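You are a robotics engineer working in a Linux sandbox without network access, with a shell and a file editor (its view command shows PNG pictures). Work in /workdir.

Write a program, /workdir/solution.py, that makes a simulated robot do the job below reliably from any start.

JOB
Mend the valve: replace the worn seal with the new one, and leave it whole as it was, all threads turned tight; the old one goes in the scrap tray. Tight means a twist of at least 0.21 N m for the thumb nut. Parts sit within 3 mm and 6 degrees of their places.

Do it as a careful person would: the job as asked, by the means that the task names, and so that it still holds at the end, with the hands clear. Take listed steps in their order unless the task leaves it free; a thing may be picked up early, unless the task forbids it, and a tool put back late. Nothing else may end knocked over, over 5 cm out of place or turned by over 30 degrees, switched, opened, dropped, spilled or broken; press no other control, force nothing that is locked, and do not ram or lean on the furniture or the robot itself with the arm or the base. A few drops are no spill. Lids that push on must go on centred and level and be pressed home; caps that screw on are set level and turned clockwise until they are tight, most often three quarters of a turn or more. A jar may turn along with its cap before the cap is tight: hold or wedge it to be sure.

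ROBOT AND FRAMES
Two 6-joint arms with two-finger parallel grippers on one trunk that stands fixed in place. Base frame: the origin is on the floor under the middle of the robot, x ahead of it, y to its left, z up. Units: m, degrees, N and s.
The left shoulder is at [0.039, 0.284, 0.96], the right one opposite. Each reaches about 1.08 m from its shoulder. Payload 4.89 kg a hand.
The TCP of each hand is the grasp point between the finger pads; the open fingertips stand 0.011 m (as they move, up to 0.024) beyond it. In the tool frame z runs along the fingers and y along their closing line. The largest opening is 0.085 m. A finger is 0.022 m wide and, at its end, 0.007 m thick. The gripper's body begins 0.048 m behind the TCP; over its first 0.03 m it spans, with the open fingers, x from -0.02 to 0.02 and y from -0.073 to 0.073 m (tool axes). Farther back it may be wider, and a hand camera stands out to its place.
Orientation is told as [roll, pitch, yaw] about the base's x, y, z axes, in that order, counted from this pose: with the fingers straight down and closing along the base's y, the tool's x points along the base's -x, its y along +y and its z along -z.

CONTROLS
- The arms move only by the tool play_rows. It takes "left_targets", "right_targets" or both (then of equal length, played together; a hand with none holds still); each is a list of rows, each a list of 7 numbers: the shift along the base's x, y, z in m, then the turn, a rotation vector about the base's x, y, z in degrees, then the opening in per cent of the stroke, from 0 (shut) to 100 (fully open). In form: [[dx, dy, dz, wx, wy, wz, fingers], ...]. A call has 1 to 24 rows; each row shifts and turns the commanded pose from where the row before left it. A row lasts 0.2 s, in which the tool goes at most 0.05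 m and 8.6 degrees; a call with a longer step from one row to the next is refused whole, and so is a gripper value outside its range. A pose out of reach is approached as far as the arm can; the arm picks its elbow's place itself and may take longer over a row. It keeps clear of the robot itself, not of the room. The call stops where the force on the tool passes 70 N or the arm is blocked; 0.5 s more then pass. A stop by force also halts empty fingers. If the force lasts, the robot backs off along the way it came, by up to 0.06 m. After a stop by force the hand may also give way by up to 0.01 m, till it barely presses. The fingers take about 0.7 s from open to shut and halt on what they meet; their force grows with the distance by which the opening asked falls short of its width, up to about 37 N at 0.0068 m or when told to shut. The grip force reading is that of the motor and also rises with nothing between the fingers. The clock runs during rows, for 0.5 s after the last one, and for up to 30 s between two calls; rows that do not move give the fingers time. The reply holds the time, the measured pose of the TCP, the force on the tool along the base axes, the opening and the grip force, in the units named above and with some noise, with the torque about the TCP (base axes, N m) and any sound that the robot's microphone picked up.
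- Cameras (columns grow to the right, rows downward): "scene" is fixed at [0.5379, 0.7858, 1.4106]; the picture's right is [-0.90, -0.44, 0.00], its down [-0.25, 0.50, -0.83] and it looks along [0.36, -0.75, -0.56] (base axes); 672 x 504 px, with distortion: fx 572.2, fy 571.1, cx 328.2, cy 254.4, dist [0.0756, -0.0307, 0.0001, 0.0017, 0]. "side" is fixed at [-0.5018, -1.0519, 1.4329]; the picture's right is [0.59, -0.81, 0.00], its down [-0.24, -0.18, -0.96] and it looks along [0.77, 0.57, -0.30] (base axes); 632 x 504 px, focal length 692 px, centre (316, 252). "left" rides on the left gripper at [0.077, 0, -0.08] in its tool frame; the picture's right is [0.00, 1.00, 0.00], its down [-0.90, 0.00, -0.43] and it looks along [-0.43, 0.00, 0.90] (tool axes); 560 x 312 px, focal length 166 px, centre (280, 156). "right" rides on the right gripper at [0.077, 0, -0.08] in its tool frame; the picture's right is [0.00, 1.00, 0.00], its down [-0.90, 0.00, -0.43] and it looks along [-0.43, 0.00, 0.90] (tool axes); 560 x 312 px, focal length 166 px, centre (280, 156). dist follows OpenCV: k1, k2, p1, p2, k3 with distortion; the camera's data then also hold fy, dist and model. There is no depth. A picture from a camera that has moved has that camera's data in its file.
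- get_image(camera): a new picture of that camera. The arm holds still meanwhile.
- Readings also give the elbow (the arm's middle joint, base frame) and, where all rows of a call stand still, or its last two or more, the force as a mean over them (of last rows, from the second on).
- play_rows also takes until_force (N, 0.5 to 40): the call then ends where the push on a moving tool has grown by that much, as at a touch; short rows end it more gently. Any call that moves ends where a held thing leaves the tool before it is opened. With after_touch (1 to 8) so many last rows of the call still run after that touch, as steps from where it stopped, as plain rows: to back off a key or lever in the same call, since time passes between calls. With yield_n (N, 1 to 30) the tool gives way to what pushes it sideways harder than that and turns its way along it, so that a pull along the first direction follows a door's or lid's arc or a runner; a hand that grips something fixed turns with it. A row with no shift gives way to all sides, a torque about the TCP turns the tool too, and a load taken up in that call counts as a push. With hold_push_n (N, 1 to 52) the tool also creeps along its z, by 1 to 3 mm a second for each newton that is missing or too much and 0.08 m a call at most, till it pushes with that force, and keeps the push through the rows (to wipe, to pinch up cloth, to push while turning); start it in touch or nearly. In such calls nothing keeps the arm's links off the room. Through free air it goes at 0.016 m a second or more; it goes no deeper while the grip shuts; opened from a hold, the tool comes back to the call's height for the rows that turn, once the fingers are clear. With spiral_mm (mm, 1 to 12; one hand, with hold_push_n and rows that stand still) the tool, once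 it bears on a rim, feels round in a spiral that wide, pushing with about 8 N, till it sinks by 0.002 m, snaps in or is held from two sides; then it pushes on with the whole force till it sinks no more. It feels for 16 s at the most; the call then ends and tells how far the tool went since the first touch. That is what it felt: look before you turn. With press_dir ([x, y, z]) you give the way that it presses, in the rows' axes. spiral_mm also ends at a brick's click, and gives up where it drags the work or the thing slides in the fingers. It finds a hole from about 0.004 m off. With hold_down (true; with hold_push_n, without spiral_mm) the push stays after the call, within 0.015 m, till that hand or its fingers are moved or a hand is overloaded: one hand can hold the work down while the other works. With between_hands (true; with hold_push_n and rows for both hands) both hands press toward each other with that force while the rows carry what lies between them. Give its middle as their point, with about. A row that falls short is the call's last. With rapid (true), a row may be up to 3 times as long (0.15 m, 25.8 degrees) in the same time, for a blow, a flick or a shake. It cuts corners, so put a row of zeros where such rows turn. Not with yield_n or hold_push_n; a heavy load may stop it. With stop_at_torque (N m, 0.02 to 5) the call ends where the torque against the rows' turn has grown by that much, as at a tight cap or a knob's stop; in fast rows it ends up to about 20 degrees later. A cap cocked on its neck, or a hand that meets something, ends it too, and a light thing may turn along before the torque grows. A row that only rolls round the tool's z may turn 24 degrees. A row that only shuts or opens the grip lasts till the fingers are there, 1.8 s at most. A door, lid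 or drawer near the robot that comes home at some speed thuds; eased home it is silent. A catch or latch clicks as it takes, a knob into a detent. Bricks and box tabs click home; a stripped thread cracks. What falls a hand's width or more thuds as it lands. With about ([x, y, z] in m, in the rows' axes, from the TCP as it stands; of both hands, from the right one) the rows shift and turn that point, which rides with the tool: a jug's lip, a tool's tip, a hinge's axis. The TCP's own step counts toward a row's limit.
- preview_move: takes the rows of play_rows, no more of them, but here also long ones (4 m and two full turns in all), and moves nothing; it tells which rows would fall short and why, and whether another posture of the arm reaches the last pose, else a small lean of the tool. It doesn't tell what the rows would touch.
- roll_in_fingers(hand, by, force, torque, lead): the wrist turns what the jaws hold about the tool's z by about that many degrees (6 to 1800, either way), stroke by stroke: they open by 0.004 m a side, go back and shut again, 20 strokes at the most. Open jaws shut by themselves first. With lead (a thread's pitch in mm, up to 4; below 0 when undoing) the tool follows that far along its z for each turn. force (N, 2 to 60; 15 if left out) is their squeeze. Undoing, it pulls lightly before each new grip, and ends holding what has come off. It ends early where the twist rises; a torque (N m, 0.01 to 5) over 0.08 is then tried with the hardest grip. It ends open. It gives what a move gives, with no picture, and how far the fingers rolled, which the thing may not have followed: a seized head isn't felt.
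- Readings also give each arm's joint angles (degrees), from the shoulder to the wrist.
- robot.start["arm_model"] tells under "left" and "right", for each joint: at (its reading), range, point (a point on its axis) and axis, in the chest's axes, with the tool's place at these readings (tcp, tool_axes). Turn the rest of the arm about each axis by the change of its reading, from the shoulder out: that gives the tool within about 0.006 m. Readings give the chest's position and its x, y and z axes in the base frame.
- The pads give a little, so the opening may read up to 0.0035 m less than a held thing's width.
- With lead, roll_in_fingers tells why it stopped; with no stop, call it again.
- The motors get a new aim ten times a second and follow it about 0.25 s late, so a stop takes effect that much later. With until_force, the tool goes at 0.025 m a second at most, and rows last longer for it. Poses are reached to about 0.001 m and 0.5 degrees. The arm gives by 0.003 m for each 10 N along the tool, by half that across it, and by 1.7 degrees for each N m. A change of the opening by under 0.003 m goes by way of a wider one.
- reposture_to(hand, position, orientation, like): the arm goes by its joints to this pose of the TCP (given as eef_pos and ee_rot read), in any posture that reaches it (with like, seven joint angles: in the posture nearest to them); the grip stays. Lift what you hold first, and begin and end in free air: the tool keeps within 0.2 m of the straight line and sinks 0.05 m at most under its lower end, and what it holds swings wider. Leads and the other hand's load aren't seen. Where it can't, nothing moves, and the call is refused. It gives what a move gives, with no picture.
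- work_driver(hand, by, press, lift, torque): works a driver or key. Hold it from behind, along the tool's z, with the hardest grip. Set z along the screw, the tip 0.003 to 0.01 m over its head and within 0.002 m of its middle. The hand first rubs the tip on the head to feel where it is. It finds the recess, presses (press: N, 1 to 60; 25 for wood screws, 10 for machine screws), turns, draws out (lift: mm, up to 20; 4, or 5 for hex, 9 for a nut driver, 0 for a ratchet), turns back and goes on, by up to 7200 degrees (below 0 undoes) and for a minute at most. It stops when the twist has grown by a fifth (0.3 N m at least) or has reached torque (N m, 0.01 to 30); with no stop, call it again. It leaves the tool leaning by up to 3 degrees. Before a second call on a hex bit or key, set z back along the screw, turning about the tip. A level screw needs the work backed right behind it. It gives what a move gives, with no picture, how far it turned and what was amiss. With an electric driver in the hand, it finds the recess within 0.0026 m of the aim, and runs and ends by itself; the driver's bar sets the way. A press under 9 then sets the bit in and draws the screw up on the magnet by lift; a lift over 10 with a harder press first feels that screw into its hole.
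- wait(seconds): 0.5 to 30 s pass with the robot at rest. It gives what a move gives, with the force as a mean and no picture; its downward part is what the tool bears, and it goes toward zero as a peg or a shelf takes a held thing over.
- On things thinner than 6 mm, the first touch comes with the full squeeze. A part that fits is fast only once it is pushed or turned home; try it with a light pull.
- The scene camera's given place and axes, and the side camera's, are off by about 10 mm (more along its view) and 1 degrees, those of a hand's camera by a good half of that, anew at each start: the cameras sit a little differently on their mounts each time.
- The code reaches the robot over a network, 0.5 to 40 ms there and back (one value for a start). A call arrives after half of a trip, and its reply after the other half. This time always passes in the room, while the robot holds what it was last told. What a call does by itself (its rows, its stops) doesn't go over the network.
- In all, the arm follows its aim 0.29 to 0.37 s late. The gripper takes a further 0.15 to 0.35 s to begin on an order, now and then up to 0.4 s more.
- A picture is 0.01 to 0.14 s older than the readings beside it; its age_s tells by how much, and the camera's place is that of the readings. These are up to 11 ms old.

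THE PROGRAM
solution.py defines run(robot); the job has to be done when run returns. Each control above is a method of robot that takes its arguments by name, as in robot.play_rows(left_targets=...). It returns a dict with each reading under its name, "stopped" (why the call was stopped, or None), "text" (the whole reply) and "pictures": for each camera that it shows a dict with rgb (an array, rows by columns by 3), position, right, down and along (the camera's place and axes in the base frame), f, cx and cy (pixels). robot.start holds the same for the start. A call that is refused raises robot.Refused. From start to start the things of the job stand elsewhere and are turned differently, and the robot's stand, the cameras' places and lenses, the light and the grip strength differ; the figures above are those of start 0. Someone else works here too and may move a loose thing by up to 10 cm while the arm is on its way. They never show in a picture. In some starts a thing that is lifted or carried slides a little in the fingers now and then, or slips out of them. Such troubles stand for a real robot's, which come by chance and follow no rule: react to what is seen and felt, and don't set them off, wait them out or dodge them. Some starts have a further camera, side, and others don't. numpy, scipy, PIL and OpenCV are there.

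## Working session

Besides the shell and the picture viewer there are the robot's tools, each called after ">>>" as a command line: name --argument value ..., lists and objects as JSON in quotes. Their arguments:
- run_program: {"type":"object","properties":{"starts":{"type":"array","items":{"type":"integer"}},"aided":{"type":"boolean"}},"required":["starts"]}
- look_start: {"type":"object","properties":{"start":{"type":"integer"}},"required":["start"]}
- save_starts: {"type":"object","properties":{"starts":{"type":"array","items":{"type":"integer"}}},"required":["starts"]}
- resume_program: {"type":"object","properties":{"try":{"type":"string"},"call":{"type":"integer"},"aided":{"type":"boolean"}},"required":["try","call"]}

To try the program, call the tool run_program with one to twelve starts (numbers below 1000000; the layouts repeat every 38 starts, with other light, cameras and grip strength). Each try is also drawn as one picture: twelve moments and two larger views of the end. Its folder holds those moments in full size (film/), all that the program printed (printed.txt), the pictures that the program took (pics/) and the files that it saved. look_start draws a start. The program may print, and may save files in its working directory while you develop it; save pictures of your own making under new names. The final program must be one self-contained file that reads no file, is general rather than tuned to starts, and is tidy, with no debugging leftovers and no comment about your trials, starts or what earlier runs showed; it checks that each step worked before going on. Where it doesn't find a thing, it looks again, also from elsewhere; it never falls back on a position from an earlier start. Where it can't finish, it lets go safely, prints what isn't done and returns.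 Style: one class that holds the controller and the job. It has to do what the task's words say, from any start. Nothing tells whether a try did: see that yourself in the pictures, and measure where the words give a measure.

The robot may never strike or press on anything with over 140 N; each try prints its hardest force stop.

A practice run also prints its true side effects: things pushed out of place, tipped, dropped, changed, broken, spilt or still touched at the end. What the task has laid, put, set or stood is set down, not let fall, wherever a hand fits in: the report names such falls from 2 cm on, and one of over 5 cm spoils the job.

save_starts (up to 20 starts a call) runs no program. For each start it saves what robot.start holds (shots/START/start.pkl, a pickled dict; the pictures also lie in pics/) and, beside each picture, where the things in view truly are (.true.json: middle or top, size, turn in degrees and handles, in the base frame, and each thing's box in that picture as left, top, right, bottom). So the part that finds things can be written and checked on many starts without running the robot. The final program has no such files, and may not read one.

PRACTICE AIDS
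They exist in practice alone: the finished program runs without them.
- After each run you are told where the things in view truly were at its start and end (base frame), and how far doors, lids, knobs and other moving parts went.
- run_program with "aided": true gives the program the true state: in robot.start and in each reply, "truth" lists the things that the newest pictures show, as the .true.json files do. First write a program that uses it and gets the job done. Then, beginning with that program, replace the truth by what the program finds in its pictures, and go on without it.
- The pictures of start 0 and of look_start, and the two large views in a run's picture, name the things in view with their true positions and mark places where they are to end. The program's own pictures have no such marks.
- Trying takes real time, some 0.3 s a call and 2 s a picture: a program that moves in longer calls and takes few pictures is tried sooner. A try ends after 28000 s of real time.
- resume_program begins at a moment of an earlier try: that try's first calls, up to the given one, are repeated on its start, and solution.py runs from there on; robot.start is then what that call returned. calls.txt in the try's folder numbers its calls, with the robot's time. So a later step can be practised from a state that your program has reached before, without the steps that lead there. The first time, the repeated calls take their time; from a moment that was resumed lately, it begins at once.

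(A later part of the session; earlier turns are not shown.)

>>> run_program --starts '[3,7,14,10,12,32,36,2,13,19,20,22]' --aided true

```text
start 3: the program ran to its end; ended at 910 s after 590 calls; force stops 0; side effects: none; picture: runs/018_start3/film.png
truly, at the start (base frame, m): new seal middle [0.971, 0.446, 0.75], turned -67.0 degrees; valve cover middle [0.8, 0.05, 0.854], turned -90.0 degrees; valve handle middle [0.772, 0.05, 0.886], turned -90.0 degrees; thumb nut middle [0.8, 0.13, 0.857], turned -90.0 degrees; thumb nut middle [0.8, -0.03, 0.857], turned -90.0 degrees; scrap tray top [1.09, -0.28, 0.744], turned -90.0 degrees
truly, at the end (base frame, m): new seal middle [0.799, 0.05, 0.822], turned -92.0 degrees; valve rotor middle [0.8, 0.05, 0.855], turned -90.0 degrees; valve cover middle [0.799, 0.05, 0.854], turned -90.0 degrees; valve handle middle [0.772, 0.05, 0.886], turned -90.0 degrees; thumb nut middle [0.8, 0.13, 0.857], turned 105.0 degrees; thumb nut middle [0.8, -0.03, 0.857], turned 15.0 degrees; worn seal middle [1.083, -0.28, 0.754], turned -90.0 degrees; scrap tray top [1.09, -0.281, 0.744], turned -90.0 degrees
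The valve is mended.
time 910.1 pictures 59

start 7: the program ran to its end; ended at 897 s after 598 calls; force stops 0; side effects: none; picture: runs/018_start7/film.png
truly, at the start (base frame, m): new seal middle [0.874, 0.293, 0.75], turned 3.0 degrees; valve rotor middle [0.8, 0.1, 0.855], turned -90.0 degrees; valve cover middle [0.8, 0.1, 0.854], turned -90.0 degrees; valve handle middle [0.772, 0.1, 0.886], turned -90.0 degrees; thumb nut middle [0.8, 0.18, 0.857], turned -90.0 degrees; thumb nut middle [0.8, 0.02, 0.857], turned -90.0 degrees; scrap tray top [1.09, -0.23, 0.744], turned -90.0 degrees
truly, at the end (base frame, m): new seal middle [0.8, 0.101, 0.822], turned 30.0 degrees; valve rotor middle [0.801, 0.101, 0.855], turned -90.0 degrees; valve cover middle [0.801, 0.101, 0.854], turned -90.0 degrees; valve handle middle [0.774, 0.101, 0.886], turned -90.0 degrees; thumb nut middle [0.8, 0.18, 0.857], turned 168.0 degrees; thumb nut middle [0.8, 0.02, 0.857], turned 177.0 degrees; worn seal middle [1.083, -0.23, 0.754], turned -90.0 degrees; scrap tray top [1.09, -0.23, 0.744], turned -90.0 degrees
The valve is mended.
time 897.4 pictures 59

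start 14: the program ran to its end; ended at 925 s after 580 calls; force stops 0; side effects: none; picture: runs/018_start14/film.png
truly, at the start (base frame, m): new seal middle [0.887, 0.529, 0.75], turned -150.0 degrees; valve cover middle [0.8, 0.05, 0.854], turned -90.0 degrees; valve handle middle [0.772, 0.05, 0.886], turned -90.0 degrees; thumb nut middle [0.8, 0.13, 0.857], turned -90.0 degrees; thumb nut middle [0.8, -0.03, 0.857], turned -90.0 degrees; scrap tray top [1.09, -0.28, 0.744], turned -90.0 degrees
truly, at the end (base frame, m): new seal middle [0.8, 0.049, 0.822], turned -150.0 degrees; valve rotor middle [0.801, 0.049, 0.855], turned -90.0 degrees; valve cover middle [0.801, 0.049, 0.854], turned -90.0 degrees; valve handle middle [0.774, 0.049, 0.886], turned -90.0 degrees; thumb nut middle [0.8, 0.13, 0.857], turned 106.0 degrees; thumb nut middle [0.8, -0.03, 0.857], turned 167.0 degrees; worn seal middle [1.084, -0.28, 0.754], turned -90.0 degrees; scrap tray top [1.09, -0.281, 0.744], turned -90.0 degrees
Trouble: the left nut is no longer between the fingers.
The valve is mended.
time 925.3 pictures 65

start 10: the program ran to its end; ended at 892 s after 566 calls; force stops 0; side effects: none; picture: runs/018_start10/film.png
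truly, at the start (base frame, m): new seal middle [0.84, 0.383, 0.75], turned 42.0 degrees; valve cover middle [0.75, 0.1, 0.854], turned -90.0 degrees; valve handle middle [0.722, 0.1, 0.886], turned -90.0 degrees; thumb nut middle [0.75, 0.18, 0.857], turned -90.0 degrees; thumb nut middle [0.75, 0.02, 0.857], turned -90.0 degrees; scrap tray top [1.04, -0.23, 0.744], turned -90.0 degrees
truly, at the end (base frame, m): new seal middle [0.749, 0.1, 0.822], turned 30.0 degrees; valve rotor middle [0.75, 0.1, 0.855], turned -89.0 degrees; valve cover middle [0.749, 0.1, 0.854], turned -90.0 degrees; valve handle middle [0.723, 0.1, 0.886], turned -89.0 degrees; thumb nut middle [0.75, 0.18, 0.857], turned 106.0 degrees; thumb nut middle [0.75, 0.02, 0.857], turned 105.0 degrees; worn seal middle [1.035, -0.23, 0.754], turned -90.0 degrees; scrap tray top [1.04, -0.23, 0.744], turned -90.0 degrees
The valve is mended.
time 892.3 pictures 59

start 12: the program ran to its end; ended at 883 s after 564 calls; force stops 0; side effects: none; picture: runs/018_start12/film.png
truly, at the start (base frame, m): new seal middle [0.713, 0.325, 0.75], turned 147.0 degrees; valve cover middle [0.75, 0.1, 0.854], turned -90.0 degrees; valve handle middle [0.722, 0.1, 0.886], turned -90.0 degrees; thumb nut middle [0.75, 0.18, 0.857], turned -90.0 degrees; thumb nut middle [0.75, 0.02, 0.857], turned -90.0 degrees; scrap tray top [1.04, -0.23, 0.744], turned -90.0 degrees
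truly, at the end (base frame, m): new seal middle [0.75, 0.1, 0.822], turned 150.0 degrees; valve rotor middle [0.75, 0.099, 0.855], turned -90.0 degrees; valve cover middle [0.75, 0.1, 0.854], turned -90.0 degrees; valve handle middle [0.722, 0.1, 0.886], turned -90.0 degrees; thumb nut middle [0.75, 0.18, 0.857], turned 151.0 degrees; thumb nut middle [0.75, 0.02, 0.857], turned -162.0 degrees; worn seal middle [1.034, -0.232, 0.754], turned -90.0 degrees; scrap tray top [1.04, -0.23, 0.744], turned -90.0 degrees
The valve is mended.
time 882.8 pictures 59

start 32: the program ran to its end; ended at 1237 s after 735 calls; force stops 0; side effects: none; picture: runs/018_start32/film.png
truly, at the start (base frame, m): new seal middle [0.768, 0.131, 0.75], turned -129.0 degrees; valve cover middle [0.8, -0.1, 0.854], turned -90.0 degrees; valve handle middle [0.772, -0.1, 0.886], turned -90.0 degrees; thumb nut middle [0.8, -0.02, 0.857], turned -90.0 degrees; thumb nut middle [0.8, -0.18, 0.857], turned -90.0 degrees; scrap tray top [1.09, -0.43, 0.744], turned -90.0 degrees
truly, at the end (base frame, m): new seal middle [0.8, -0.099, 0.822], turned -150.0 degrees; valve rotor middle [0.8, -0.1, 0.855], turned -90.0 degrees; valve cover middle [0.8, -0.1, 0.854], turned -90.0 degrees; valve handle middle [0.773, -0.1, 0.886], turned -90.0 degrees; thumb nut middle [0.8, -0.02, 0.857], turned 152.0 degrees; thumb nut middle [0.8, -0.18, 0.857], turned 146.0 degrees; worn seal middle [1.086, -0.43, 0.754], turned -90.0 degrees; scrap tray top [1.09, -0.43, 0.744], turned -90.0 degrees
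Trouble: the handle does not go into its place.
Trouble: the handle does not go into its place.
Trouble: the handle does not go into its place.
The valve is mended.
time 1237.5 pictures 83

start 36: the program ran to its end; ended at 891 s after 597 calls; force stops 0; side effects: none; picture: runs/018_start36/film.png
truly, at the start (base frame, m): new seal middle [0.897, 0.075, 0.75], turned -19.0 degrees; valve cover middle [0.8, -0.1, 0.854], turned -90.0 degrees; valve handle middle [0.772, -0.1, 0.886], turned -90.0 degrees; thumb nut middle [0.8, -0.02, 0.857], turned -90.0 degrees; thumb nut middle [0.8, -0.18, 0.857], turned -90.0 degrees; scrap tray top [1.09, -0.43, 0.744], turned -90.0 degrees
truly, at the end (base frame, m): new seal middle [0.8, -0.101, 0.822], turned -31.0 degrees; valve rotor middle [0.8, -0.102, 0.855], turned -91.0 degrees; valve cover middle [0.799, -0.101, 0.854], turned -90.0 degrees; valve handle middle [0.772, -0.101, 0.886], turned -91.0 degrees; thumb nut middle [0.8, -0.02, 0.857], turned 175.0 degrees; thumb nut middle [0.8, -0.18, 0.857], turned 180.0 degrees; worn seal middle [1.081, -0.431, 0.754], turned -89.0 degrees; scrap tray top [1.09, -0.43, 0.744], turned -90.0 degrees
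Trouble: the right hand was stopped (stopped in row 3 (right hand): the held thing left the tool; the commanded pose is now the measured one).
The valve is mended.
time 891.4 pictures 64

start 2: the program ran to its end; ended at 879 s after 565 calls; force stops 0; side effects: none; picture: runs/018_start2/film.png
truly, at the start (base frame, m): new seal middle [0.947, 0.36, 0.75], turned -137.0 degrees; valve cover middle [0.75, 0.0, 0.854], turned -90.0 degrees; valve handle middle [0.722, 0.0, 0.886], turned -90.0 degrees; thumb nut middle [0.75, 0.08, 0.857], turned -90.0 degrees; thumb nut middle [0.75, -0.08, 0.857], turned -90.0 degrees; scrap tray top [1.04, -0.33, 0.744], turned -90.0 degrees
truly, at the end (base frame, m): new seal middle [0.751, 0.0, 0.822], turned -151.0 degrees; valve rotor middle [0.75, 0.0, 0.855], turned -90.0 degrees; valve cover middle [0.75, 0.0, 0.854], turned -90.0 degrees; valve handle middle [0.722, 0.0, 0.886], turned -90.0 degrees; thumb nut middle [0.75, 0.08, 0.857], turned 104.0 degrees; thumb nut middle [0.75, -0.08, 0.857], turned 150.0 degrees; worn seal middle [1.031, -0.331, 0.754], turned -90.0 degrees; scrap tray top [1.04, -0.33, 0.744], turned -90.0 degrees
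Trouble: the cover is no longer between the fingers.
The valve is mended.
time 878.5 pictures 65

start 13: the program ran to its end; ended at 905 s after 601 calls; force stops 0; side effects: none; picture: runs/018_start13/film.png
truly, at the start (base frame, m): new seal middle [0.795, 0.365, 0.75], turned -133.0 degrees; valve cover middle [0.75, 0.1, 0.854], turned -90.0 degrees; valve handle middle [0.722, 0.1, 0.886], turned -90.0 degrees; thumb nut middle [0.75, 0.18, 0.857], turned -90.0 degrees; thumb nut middle [0.75, 0.02, 0.857], turned -90.0 degrees; scrap tray top [1.04, -0.23, 0.744], turned -90.0 degrees
truly, at the end (base frame, m): new seal middle [0.751, 0.1, 0.822], turned -150.0 degrees; valve rotor middle [0.752, 0.1, 0.855], turned -90.0 degrees; valve cover middle [0.751, 0.1, 0.854], turned -90.0 degrees; valve handle middle [0.724, 0.1, 0.886], turned -90.0 degrees; thumb nut middle [0.75, 0.18, 0.857], turned 105.0 degrees; thumb nut middle [0.75, 0.02, 0.857], turned 102.0 degrees; worn seal middle [1.034, -0.229, 0.754], turned -90.0 degrees; scrap tray top [1.04, -0.231, 0.744], turned -90.0 degrees
The valve is mended.
time 904.7 pictures 59

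start 19: the program ran to its end; ended at 1285 s after 778 calls; force stops 0; side effects: none; picture: runs/018_start19/film.png
truly, at the start (base frame, m): new seal middle [0.854, 0.165, 0.75], turned -168.0 degrees; valve cover middle [0.8, -0.05, 0.854], turned -90.0 degrees; valve handle middle [0.772, -0.05, 0.886], turned -90.0 degrees; thumb nut middle [0.8, 0.03, 0.857], turned -90.0 degrees; thumb nut middle [0.8, -0.13, 0.857], turned -90.0 degrees; scrap tray top [1.09, -0.38, 0.744], turned -90.0 degrees
truly, at the end (base frame, m): new seal middle [0.799, -0.05, 0.822], turned -105.0 degrees; valve rotor middle [0.8, -0.051, 0.855], turned 0.0 degrees; valve cover middle [0.799, -0.051, 0.854], turned -90.0 degrees; valve handle middle [0.772, -0.051, 0.886], turned -90.0 degrees; thumb nut middle [0.8, 0.03, 0.857], turned 105.0 degrees; thumb nut middle [0.8, -0.13, 0.857], turned 168.0 degrees; worn seal middle [1.084, -0.382, 0.754], turned -90.0 degrees; scrap tray top [1.09, -0.38, 0.744], turned -90.0 degrees
Trouble: the cover does not go into its place.
Trouble: the handle does not go into its place.
The valve is mended.
time 1285.0 pictures 77

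start 20: the program ran to its end; ended at 951 s after 597 calls; force stops 0; side effects: none; picture: runs/018_start20/film.png
truly, at the start (base frame, m): new seal middle [0.733, 0.239, 0.75], turned 9.0 degrees; valve cover middle [0.75, 0.0, 0.854], turned -90.0 degrees; valve handle middle [0.722, 0.0, 0.886], turned -90.0 degrees; thumb nut middle [0.75, 0.08, 0.857], turned -90.0 degrees; thumb nut middle [0.75, -0.08, 0.857], turned -90.0 degrees; scrap tray top [1.04, -0.33, 0.744], turned -90.0 degrees
truly, at the end (base frame, m): new seal middle [0.75, 0.0, 0.822], turned 30.0 degrees; valve rotor middle [0.749, 0.0, 0.855], turned -90.0 degrees; valve cover middle [0.749, 0.001, 0.854], turned -90.0 degrees; valve handle middle [0.721, 0.0, 0.886], turned -90.0 degrees; thumb nut middle [0.75, 0.08, 0.857], turned 168.0 degrees; thumb nut middle [0.75, -0.08, 0.857], turned -179.0 degrees; worn seal middle [1.034, -0.331, 0.754], turned -90.0 degrees; scrap tray top [1.039, -0.33, 0.744], turned -90.0 degrees
The valve is mended.
time 951.2 pictures 61

start 22: the program ran to its end; ended at 938 s after 598 calls; force stops 0; side effects: none; picture: runs/018_start22/film.png
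truly, at the start (base frame, m): new seal middle [0.963, 0.392, 0.75], turned 108.0 degrees; valve cover middle [0.75, 0.05, 0.854], turned -90.0 degrees; valve handle middle [0.722, 0.05, 0.886], turned -90.0 degrees; thumb nut middle [0.75, 0.13, 0.857], turned -90.0 degrees; thumb nut middle [0.75, -0.03, 0.857], turned -90.0 degrees; scrap tray top [1.04, -0.28, 0.744], turned -90.0 degrees
truly, at the end (base frame, m): new seal middle [0.75, 0.05, 0.822], turned 91.0 degrees; valve rotor middle [0.75, 0.05, 0.855], turned -90.0 degrees; valve cover middle [0.749, 0.05, 0.854], turned -90.0 degrees; valve handle middle [0.722, 0.05, 0.886], turned -90.0 degrees; thumb nut middle [0.75, 0.13, 0.857], turned 103.0 degrees; thumb nut middle [0.75, -0.03, 0.857], turned 154.0 degrees; worn seal middle [1.036, -0.28, 0.754], turned -82.0 degrees; scrap tray top [1.04, -0.28, 0.744], turned -90.0 degrees
Trouble: the right hand was stopped (stopped in row 3 (right hand): the held thing left the tool; the commanded pose is now the measured one).
Trouble: the right hand was stopped (stopped in row 4 (right hand): the held thing left the tool; the commanded pose is now the measured one).
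The valve is mended.
time 938.0 pictures 69
```

```bash
cd /workdir; grep -E "note|PRINT|measure|> put_in|> fasten|> scrap" runs/018_start19/log.txt | cut -c1-170 | awk '/put_in new/{f=1} f' | head -60
```

```text
  467.2  > put_in new seal
  478.0    note new seal   [  53.6  214.5 -100.     0.     0.   -18.3] truth yaw -78 tilt 0 err [ 0.4 -0.7 -0.4] snap
  495.3    measure_hold new seal held [ -0.5  -0.1 -30.4   0.1  -0.7   1.7] [(0.72, 0.99), 1] truth yaw -58 tilt 0 err [-1.   0.4 -0.2]
  511.0    play  3 {'hold_push_n': 6, 'press_dir': [0, 0, -1], 'spiral_mm': 3} l [-1.2  0.4  2.6  0.   0.1 -0.9] F[2.0, -0.9, 0.5] T[0.0, 0.0, 0.0] op 21.7/42 STOP stoppe
  514.2   note new seal   [ -1.4   0.3 -28.    0.    0.    0.9] truth yaw -59 tilt 0 err [-0.3  0.3 -0.4] snap
  514.2  > put_in rotor
  527.0    note rotor   [  57.7 -381.  -100.     0.     0.    -0.2] truth yaw -1 tilt 0 err [ 0.7 -0.4 -0.7] snap
  545.0    measure_hold rotor held [ -0.3   0.1 -83.7   0.1  -0.6  -0. ] [(0.69, 0.99), 1] truth yaw 0 tilt 0 err [ 0.4  0.2 -1.1]
  557.1   note rotor   [  0.8  -0.2 -23.    0.    0.   -2.6] truth yaw 0 tilt 0 err [ 1.  -0.2 -0.7] snap
  557.1  > put_in cover
  563.9    note cover   [ -18.8 -519.9 -100.     0.     0.    -0.3] truth yaw 0 tilt 0 err [-0.6  0.2 -0.7] snap
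  582.9    measure_hold cover held [  0.2   0.1 -36.9   0.   -0.1  -1.9] [(0.56, 0.93), (0.56, -1), (0.54, -1), (0.51, -1), 19] truth yaw 5 tilt 0 err [0.3 0.4 0.8]
  615.6    measure_hold cover held [  0.1   0.1 -36.3  -0.2   0.2  -1.3] [(0.55, 0.94), (0.55, -1), (0.55, -1), (0.54, -1), 19] truth yaw 8 tilt 0 err [-0.3  0.5  0.7]
  628.4    play  3 {'hold_push_n': 6, 'press_dir': [0, 0, -1], 'spiral_mm': 3} r [ 1.3  0.8 59.3  0.1 -0.1  1.5] F[-0.1, -0.5, 0.3] T[0.15, 0.02, -0.02] op 39.7/42 STOP s
  648.7    measure_hold cover held [ -0.3   0.1 -36.   -0.1   1.   -0.5] [(0.56, 0.94), (0.56, -1), (0.56, -1), (0.48, -1), 19] truth yaw 8 tilt 1 err [-0.3  0.3  0.6]
  665.0    play  3 {'hold_push_n': 6, 'press_dir': [0, 0, -1], 'spiral_mm': 3} r [-1.3  0.2 58.9  0.  -1.1  0.4] F[-1.0, 0.2, 0.5] T[0.19, 0.0, 0.02] op 39.7/42 STOP stop
  690.4    play  3 {'hold_push_n': 6, 'press_dir': [0, 0, -1], 'spiral_mm': 3} r [-1.8 -0.9 43.7  6.2 -1.   5. ] F[0.5, -0.3, 0.2] T[-0.16, -0.02, 0.0] op 39.2/42 STOP st
  693.1  PRINT Trouble: the cover does not go into its place.
  708.8  > put_in cover
  720.7     note cover   [ -21.  -525.4 -100.     0.     0.    15.1] truth yaw 15 tilt 0 err [ 0.2 -0.3 -0.7] snap
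  727.5    note cover   [ -21.  -525.4 -100.     0.     0.    15.1] truth yaw 15 tilt 0 err [ 0.2 -0.4 -0.7] snap
  744.3    measure_hold cover held [  0.9   0.1 -35.3   0.1   0.1  -0.4] [(0.73, 0.98), 1] truth yaw -1 tilt 0 err [-0.2 -0.1  0.4]
  766.4    play  3 {'hold_push_n': 6, 'press_dir': [0, 0, -1], 'spiral_mm': 3} r [-2.5 -0.4 35.6  0.  -0.5  0.3] F[0.3, 1.3, -1.7] T[0.04, -0.07, 0.09] op 40.1/41 STOP st
  769.6   note cover   [-1.3 -0.9  0.   0.   0.   0.2] truth yaw 0 tilt 0 err [-0.1  0.1 -0.7] snap
  769.6  > fasten left nut
  779.8    note left nut   [   0.4  300.4 -100.     0.     0.     0. ] truth yaw -114 tilt 0 err [-0.6  0.3 -0.4] snap
  795.4    measure_hold left nut held [ -0.2  -0.1 -27.1  -0.    0.2   0. ] [(0.89, 0.91), 1] truth yaw -113 tilt 1 err [-0.2  0.3  0.2]
  806.5    play  3 {'hold_push_n': 6, 'press_dir': [0, 0, -1], 'spiral_mm': 3} l [-0.5 80.2 41.8  0.1 -0.3  0.2] F[0.6, 0.3, 0.8] T[-0.03, 0.01, -0.01] op 26.7/42 STOP st
  809.8   note left nut   [-0.7 79.9 14.6  0.1 -0.   0.2] truth yaw -113 tilt 0 err [-0.3 -0.2 -0.8] FREE
  911.2    play  24 {'stop_at_torque': 0.12} l [  -0.5   80.3   35.6    0.4   -0.4 -148.2] F[0.6, 2.0, -0.8] T[0.06, -0.01, -0.12] op 28.8/42 STOP stopped in row 24 (left
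  932.3   note left nut   [-0.6 80.1  9.   0.   0.   0. ] truth yaw -165 tilt 0 err [-0.2  0.1 -0.4] snap
  932.3  > fasten right nut
  944.5    note right nut   [  40.4 -220.2 -100.     0.     0.    -0. ] truth yaw -93 tilt 0 err [-0.7  0.5 -0.7] snap
  960.4    measure_hold right nut held [  0.1   0.1 -27.2  -0.   -0.4   0. ] [(0.89, 0.93), 1] truth yaw -93 tilt 1 err [-0.3 -0.  -0.3]
  968.5   note right nut   [ -0.4 -80.1  15.4  -0.2   0.1   0. ] truth yaw -93 tilt 0 err [-0.6 -0.2 -0.2] FREE
 1069.0    play  24 {'stop_at_torque': 0.12} r [  0.7 -80.2  36.8   0.    0.   -8.6] F[0.1, 0.9, 0.0] T[-0.02, 0.11, -0.12] op 28.7/42 STOP stopped in row 15 (right hand)
 1091.6   note right nut   [  0.4 -79.6   9.    0.    0.    0. ] truth yaw -102 tilt 0 err [ 0.1  0.3 -0.7] snap
 1091.6  > put_in handle
 1096.2    note handle   [ -20.9 -278.   -98.5    0.1   -6.3    1.1] truth yaw 0 tilt 6 err [-2.   1.1 -0.2] snap
 1110.9    measure_hold handle held [  0.    0.2 -25.3  -0.2   1.5  -0.1] [(0.75, 0.98), 1] truth yaw 0 tilt 2 err [-1.1  0.4 -0.5]
 1120.4    play  3 {'hold_push_n': 6, 'press_dir': [0, 0, -1], 'spiral_mm': 3} r [-4.8  0.4 76.5 -0.1 -4.3 -0.4] F[0.9, 0.3, 1.0] T[0.02, -0.05, 0.01] op 28.0/41 STOP sto
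 1122.4    measure_hold handle held [  0.1   0.1 -25.4  -0.3   1.5  -0.1] [(0.77, 0.98), 1] truth yaw 0 tilt 3 err [-0.8 -0.1 -0. ]
 1136.9    play  3 {'hold_push_n': 6, 'press_dir': [0, 0, -1], 'spiral_mm': 3} r [-3.2 -2.3 76.5  0.7 -3.5 -1.8] F[0.8, 1.4, 1.0] T[0.07, -0.05, -0.01] op 28.0/42 STOP st
 1142.8    play  3 {'hold_push_n': 6, 'press_dir': [0, 0, -1], 'spiral_mm': 3} r [-2.2 -0.6 75.9  0.3 -3.2 -2.7] F[-0.4, 0.3, 0.7] T[0.02, 0.0, -0.02] op 28.0/41 STOP sto
 1144.8    measure_hold handle held [ -0.1   0.1 -25.2  -0.4   1.8  -0.1] [(0.76, 0.99), 1] truth yaw 0 tilt 3 err [-0.9  0.1  0.2]
 1154.8    play  3 {'hold_push_n': 6, 'press_dir': [0, 0, -1], 'spiral_mm': 3} r [-4.5  0.4 76.3  0.2 -4.2 -0.5] F[0.2, -0.2, 1.3] T[-0.04, -0.03, -0.02] op 28.0/42 STOP 
 1155.9  PRINT Trouble: the handle does not go into its place.
 1168.0  > put_in handle
 1184.3     note handle   [ -18.3 -280.4  -98.5    0.    -6.3    0.3] truth yaw -1 tilt 6 err [-0.4  0.2 -0.2] snap
 1191.3    note handle   [ -18.4 -281.2  -98.5    0.    -6.3    0.1] truth yaw -1 tilt 6 err [-0.5 -0.6 -0.2] snap
 1207.9    measure_hold handle held [  0.1   0.3 -26.2  -0.2  -0.4  -0.3] [(0.7, 0.98), 1] truth yaw -1 tilt 2 err [-0.4  0.3 -0.8]
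 1222.9    play  3 {'hold_push_n': 6, 'press_dir': [0, 0, -1], 'spiral_mm': 3} r [-2.2 -1.9 76.4  0.7 -1.7 -0.8] F[-0.2, 0.3, -0.5] T[0.04, -0.04, 0.0] op 28.0/42 STOP st
 1229.3    play  3 {'hold_push_n': 6, 'press_dir': [0, 0, -1], 'spiral_mm': 3} r [-1.2  0.1 75.8 -0.  -1.8 -2.1] F[-1.2, -1.7, 1.5] T[0.0, 0.03, -0.04] op 28.0/42 STOP st
 1231.3    measure_hold handle held [ -0.2   0.2 -25.9  -0.2   1.   -0.5] [(0.74, 0.98), 1] truth yaw -1 tilt 2 err [-0.8  0.3  0.2]
 1240.6    play  3 {'hold_push_n': 6, 'press_dir': [0, 0, -1], 'spiral_mm': 3} r [-4.1 -1.5 76.3  0.7 -3.5 -0. ] F[0.5, 0.6, 0.1] T[0.03, -0.06, -0.02] op 28.0/42 STOP st
 1242.6    measure_hold handle held [ -0.2   0.2 -26.   -0.1   1.   -0.5] [(0.75, 0.98), 1] truth yaw 0 tilt 3 err [-1.7  0.3  0.1]
 1259.3    play  3 {'hold_push_n': 6, 'press_dir': [0, 0, -1], 'spiral_mm': 3} r [-2.9  0.3 62.1 -0.1 -3.6 -1.7] F[0.7, -1.5, 0.0] T[0.01, 0.04, -0.06] op 28.0/42 STOP st
 1280.5   note handle   [-0.3 -0.8 33.3  0.  -2.   0.6] truth yaw 0 tilt 2 err [-1.   0.2 -1.4] snap
 1285.0  PRINT The valve is mended.
 1285.0  PRINT time 1285.0 pictures 77
```

```bash
cd /workdir && grep -E "note|PRINT|measure|> put_in|> fasten|> scrap" runs/018_start32/log.txt | cut -c1-170 | awk '/put_in new/{f=1} f' | head -60
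```

```text
  423.3  > put_in new seal
  433.0    note new seal   [ -31.9  231.8 -100.     0.     0.    21.4] truth yaw -39 tilt 0 err [-0.   0.5  0.4] snap
  448.0    measure_hold new seal held [ -3.2  -0.1 -31.5   0.1  15.   -0. ] [(0.68, 0.99), 1] truth yaw -60 tilt 0 err [-0.4 -0.5  1.6]
  458.6    play  3 {'hold_push_n': 6, 'press_dir': [0, 0, -1], 'spiral_mm': 3} l [ -4.2   0.3   4.7   0.9 -11.5  -1.2] F[-0.4, 0.3, -0.9] T[-0.01, 0.02, 0.0] op 21.5/44 S
  461.9   note new seal   [  0.2   0.3 -28.    0.    0.   -0.5] truth yaw -61 tilt 0 err [0.3 0.1 0.4] snap
  461.9  > put_in rotor
  472.7    note rotor   [  56.5 -379.8 -100.     0.     0.     1.3] truth yaw 0 tilt 0 err [-0.6 -0.1 -0.6] snap
  488.1    measure_hold rotor held [  1.3  -0.2 -84.3  -0.1  -0.8  -0. ] [(0.82, 1.0), 1] truth yaw 0 tilt 1 err [ 0.2 -0.2 -0.1]
  499.5   note rotor   [  0.9   0.7 -23.    0.    0.   -2.3] truth yaw 0 tilt 0 err [ 1.   0.4 -0.6] snap
  499.5  > put_in cover
  506.7    note cover   [ -20.6 -519.  -100.     0.     0.     0. ] truth yaw 0 tilt 0 err [ 0.3 -0.3 -0.6] snap
  522.2    measure_hold cover held [  0.7  -0.1 -34.6   0.1  -0.1  -0.4] [(0.82, 0.96), 1] truth yaw 0 tilt 0 err [-0.2 -0.1 -0.3]
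  540.3   note cover   [-0.4  0.5  0.   0.   0.   0.1] truth yaw 0 tilt 0 err [-0.2  0.2 -0.6] snap
  540.3  > fasten left nut
  552.5    note left nut   [  79.6  220.6 -100.     0.     0.     0. ] truth yaw -68 tilt 0 err [0.5 0.4 0.4] snap
  566.8    measure_hold left nut held [ -0.2  -0.2 -26.8   0.1   0.3  -0. ] [(0.86, 0.94), 1] truth yaw -68 tilt 1 err [ 0.4 -0.2  1.3]
  574.4   note left nut   [ 0.4 79.9 14.9 -0.1 -0.   0.3] truth yaw -67 tilt 0 err [ 0.4 -0.3  0.3] FREE
  682.3    play  24 {'stop_at_torque': 0.12} l [  0.1  79.7  35.9   0.1  -0.2 102.8] F[0.3, 0.7, -0.3] T[0.14, -0.19, -0.13] op 26.9/43 STOP stopped in row 4 (left hand):
  690.6   note left nut   [-0.4 79.9  9.   0.   0.   0. ] truth yaw -118 tilt 0 err [-0.4 -0.3  0.4] snap
  690.6  > fasten right nut
  699.8    note right nut   [  39.  -220.2 -100.     0.     0.    -0. ] truth yaw -111 tilt 0 err [ 0.1 -0.5 -0.6] snap
  711.6    measure_hold right nut held [  0.6  -0.1 -26.7  -0.   -0.6  -0. ] [(0.96, 0.93), 1] truth yaw -111 tilt 0 err [-0.2  0.3 -0.1]
  719.5   note right nut   [ -0.2 -80.   15.    0.2   0.1   0. ] truth yaw -111 tilt 0 err [-0.1 -0.3 -0.6] FREE
  816.8    play  24 {'stop_at_torque': 0.12} r [ -0.3 -79.5  36.4  -0.1   0.2 -92.4] F[0.9, 0.0, 0.9] T[-0.02, -0.02, -0.09] op 27.0/44 STOP stopped in row 22 (right hand
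  832.3    play  21 {'stop_at_torque': 0.12} r [ -0.  -80.3  35.7  -0.3  -0.   92.8] F[-2.0, -0.4, -0.4] T[0.18, -0.05, -0.24] op 26.9/44 STOP stopped in row 4 (right han
  841.0   note right nut   [  0.  -79.7   9.    0.    0.   -0. ] truth yaw -124 tilt 0 err [ 0.1 -0.  -0.6] snap
  841.0  > put_in handle
  845.5    note handle   [ -17.8 -280.3  -98.5   -0.    -6.3   -0.3] truth yaw 0 tilt 6 err [-0.5  0.4 -0.2] snap
  860.7    measure_hold handle held [ -1.3  -0.2 -24.9   0.2   0.5   0.2] [(0.75, 0.99), 1] truth yaw 0 tilt 2 err [-1.8 -0.5  0.7]
  870.0    play  3 {'hold_push_n': 6, 'press_dir': [0, 0, -1], 'spiral_mm': 3} r [-1.   0.3 60.5 -0.6 -2.9  0.1] F[0.6, -0.4, 0.6] T[0.02, 0.04, -0.03] op 28.3/44 STOP st
  875.7    play  3 {'hold_push_n': 6, 'press_dir': [0, 0, -1], 'spiral_mm': 3} r [-1.   2.3 60.7 -1.  -2.8  0.2] F[-0.5, -1.5, 1.3] T[-0.02, 0.06, 0.04] op 28.3/44 STOP s
  878.2    measure_hold handle held [ -2.1  -0.2 -24.1   0.2   0.9   0.2] [(0.77, 0.99), 1] truth yaw 0 tilt 2 err [-2.7 -0.3  0.9]
  887.5    play  3 {'hold_push_n': 6, 'press_dir': [0, 0, -1], 'spiral_mm': 3} r [-1.3  0.2 62.2  0.1 -4.3 -0.5] F[0.3, 0.4, 0.6] T[0.05, 0.18, 0.02] op 28.3/44 STOP stop
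  924.3    measure_hold handle held [ -3.   -0.1 -23.4   0.2   1.1   0.1] [(0.8, 0.97), 1] truth yaw 0 tilt 3 err [-3.8 -0.4  2. ]
  935.8    play  3 {'hold_push_n': 6, 'press_dir': [0, 0, -1], 'spiral_mm': 3} r [-0.7  0.8 60.3  0.  -2.8 -3.4] F[1.2, 0.9, 1.7] T[0.01, 0.11, -0.06] op 28.3/44 STOP sto
  942.8    play  3 {'hold_push_n': 6, 'press_dir': [0, 0, -1], 'spiral_mm': 3} r [-2.1 -0.3 60.6  0.6 -2.9 -1.9] F[-0.4, 0.4, 0.5] T[0.0, 0.08, -0.03] op 28.3/43 STOP sto
  944.5  PRINT Trouble: the handle does not go into its place.
  956.7  > put_in handle
  971.4     note handle   [ -18.2 -280.2  -98.5   -0.1   -6.3   -1.4] truth yaw -2 tilt 6 err [-0.9  0.6 -0.2] snap
  977.9    note handle   [ -18.4 -280.3  -98.5   -0.1   -6.3   -1.7] truth yaw -2 tilt 6 err [-1.1  0.5 -0.2] snap
  995.7    measure_hold handle held [ -2.    0.  -24.3   0.1   1.2   0.1] [(0.83, 0.99), 1] truth yaw 0 tilt 2 err [-3.1 -0.5  0.8]
 1005.4    play  3 {'hold_push_n': 6, 'press_dir': [0, 0, -1], 'spiral_mm': 3} r [-0.9  0.4 60.  -0.4 -3.2 -0.4] F[0.5, 0.7, 1.9] T[0.03, 0.1, -0.02] op 27.9/43 STOP stop
 1011.8    play  3 {'hold_push_n': 6, 'press_dir': [0, 0, -1], 'spiral_mm': 3} r [-0.5  1.7 59.9 -0.8 -2.9  0.3] F[-0.3, -0.9, 0.1] T[-0.02, 0.08, 0.0] op 27.9/44 STOP st
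 1014.4    measure_hold handle held [ -3.    0.1 -23.5   0.2   1.2   0.1] [(0.83, 0.98), 1] truth yaw 0 tilt 3 err [-4.1  0.1  1.4]
 1023.3    play  3 {'hold_push_n': 6, 'press_dir': [0, 0, -1], 'spiral_mm': 3} r [-0.8  0.2 60.  -0.2 -3.3 -0.3] F[0.4, 0.5, 1.4] T[-0.05, 0.08, 0.03] op 27.9/44 STOP sto
 1029.5    play  3 {'hold_push_n': 6, 'press_dir': [0, 0, -1], 'spiral_mm': 3} r [-0.7  1.7 59.9 -0.4 -3.1  0.3] F[0.5, -0.6, 2.4] T[0.03, 0.11, 0.02] op 27.9/44 STOP sto
 1032.0    measure_hold handle held [ -3.6  -0.  -22.9   0.2   1.    0.1] [(0.77, 0.97), 1] truth yaw 0 tilt 3 err [-4.2  0.4  1.6]
 1041.0    play  3 {'hold_push_n': 6, 'press_dir': [0, 0, -1], 'spiral_mm': 3} r [-0.4  0.6 59.9  0.2 -2.9  0.1] F[-0.1, 2.1, 0.6] T[-0.02, 0.06, 0.0] op 27.9/44 STOP sto
 1047.1    play  3 {'hold_push_n': 6, 'press_dir': [0, 0, -1], 'spiral_mm': 3} r [-2.5  0.4 61.1  0.4 -3.6  0.5] F[0.8, 0.9, 0.3] T[0.0, -0.03, 0.0] op 27.9/44 STOP stopp
 1048.5  PRINT Trouble: the handle does not go into its place.
 1061.0  > put_in handle
 1075.8     note handle   [ -16.6 -280.   -98.5    0.1   -6.3    1.2] truth yaw 1 tilt 6 err [-0.3  0.2 -0.2] snap
 1082.6    note handle   [ -16.2 -280.8  -98.5    0.    -6.3    0.2] truth yaw 1 tilt 6 err [ 0.  -0.6 -0.2] snap
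 1097.8    measure_hold handle held [ -1.8  -0.1 -24.4   0.    1.1  -0.2] [(0.78, 0.99), 1] truth yaw 0 tilt 2 err [-1.9 -0.   0.4]
 1106.9    play  3 {'hold_push_n': 6, 'press_dir': [0, 0, -1], 'spiral_mm': 3} r [-1.7  0.  59.8  0.3 -3.2  0.3] F[-0.5, 0.3, 0.4] T[0.01, 0.09, 0.01] op 27.8/44 STOP sto
 1113.2    play  3 {'hold_push_n': 6, 'press_dir': [0, 0, -1], 'spiral_mm': 3} r [-0.1  1.7 60.1 -0.3 -2.7  0.8] F[0.3, -0.4, 0.5] T[0.02, 0.04, 0.01] op 27.8/44 STOP sto
 1115.7    measure_hold handle held [ -2.9  -0.2 -23.5   0.1   0.9  -0.3] [(0.79, 0.98), 1] truth yaw 0 tilt 3 err [-3.3 -0.7  1.3]
 1126.6    play  3 {'hold_push_n': 6, 'press_dir': [0, 0, -1], 'spiral_mm': 3} r [-0.1  0.5 59.8 -0.1 -2.8  0.4] F[0.7, 0.1, 0.9] T[0.01, 0.02, 0.03] op 27.8/44 STOP stop
 1131.4    play  3 {'hold_push_n': 6, 'press_dir': [0, 0, -1], 'spiral_mm': 3} r [-1.3  2.  60.  -0.5 -2.9  0.4] F[1.0, -1.7, 0.8] T[-0.02, -0.02, 0.01] op 27.8/44 STOP s
 1133.9    measure_hold handle held [ -3.2  -0.2 -23.3   0.1   0.8  -0.3] [(0.76, 0.98), 1] truth yaw 0 tilt 3 err [-3.2 -0.5  1.8]
```

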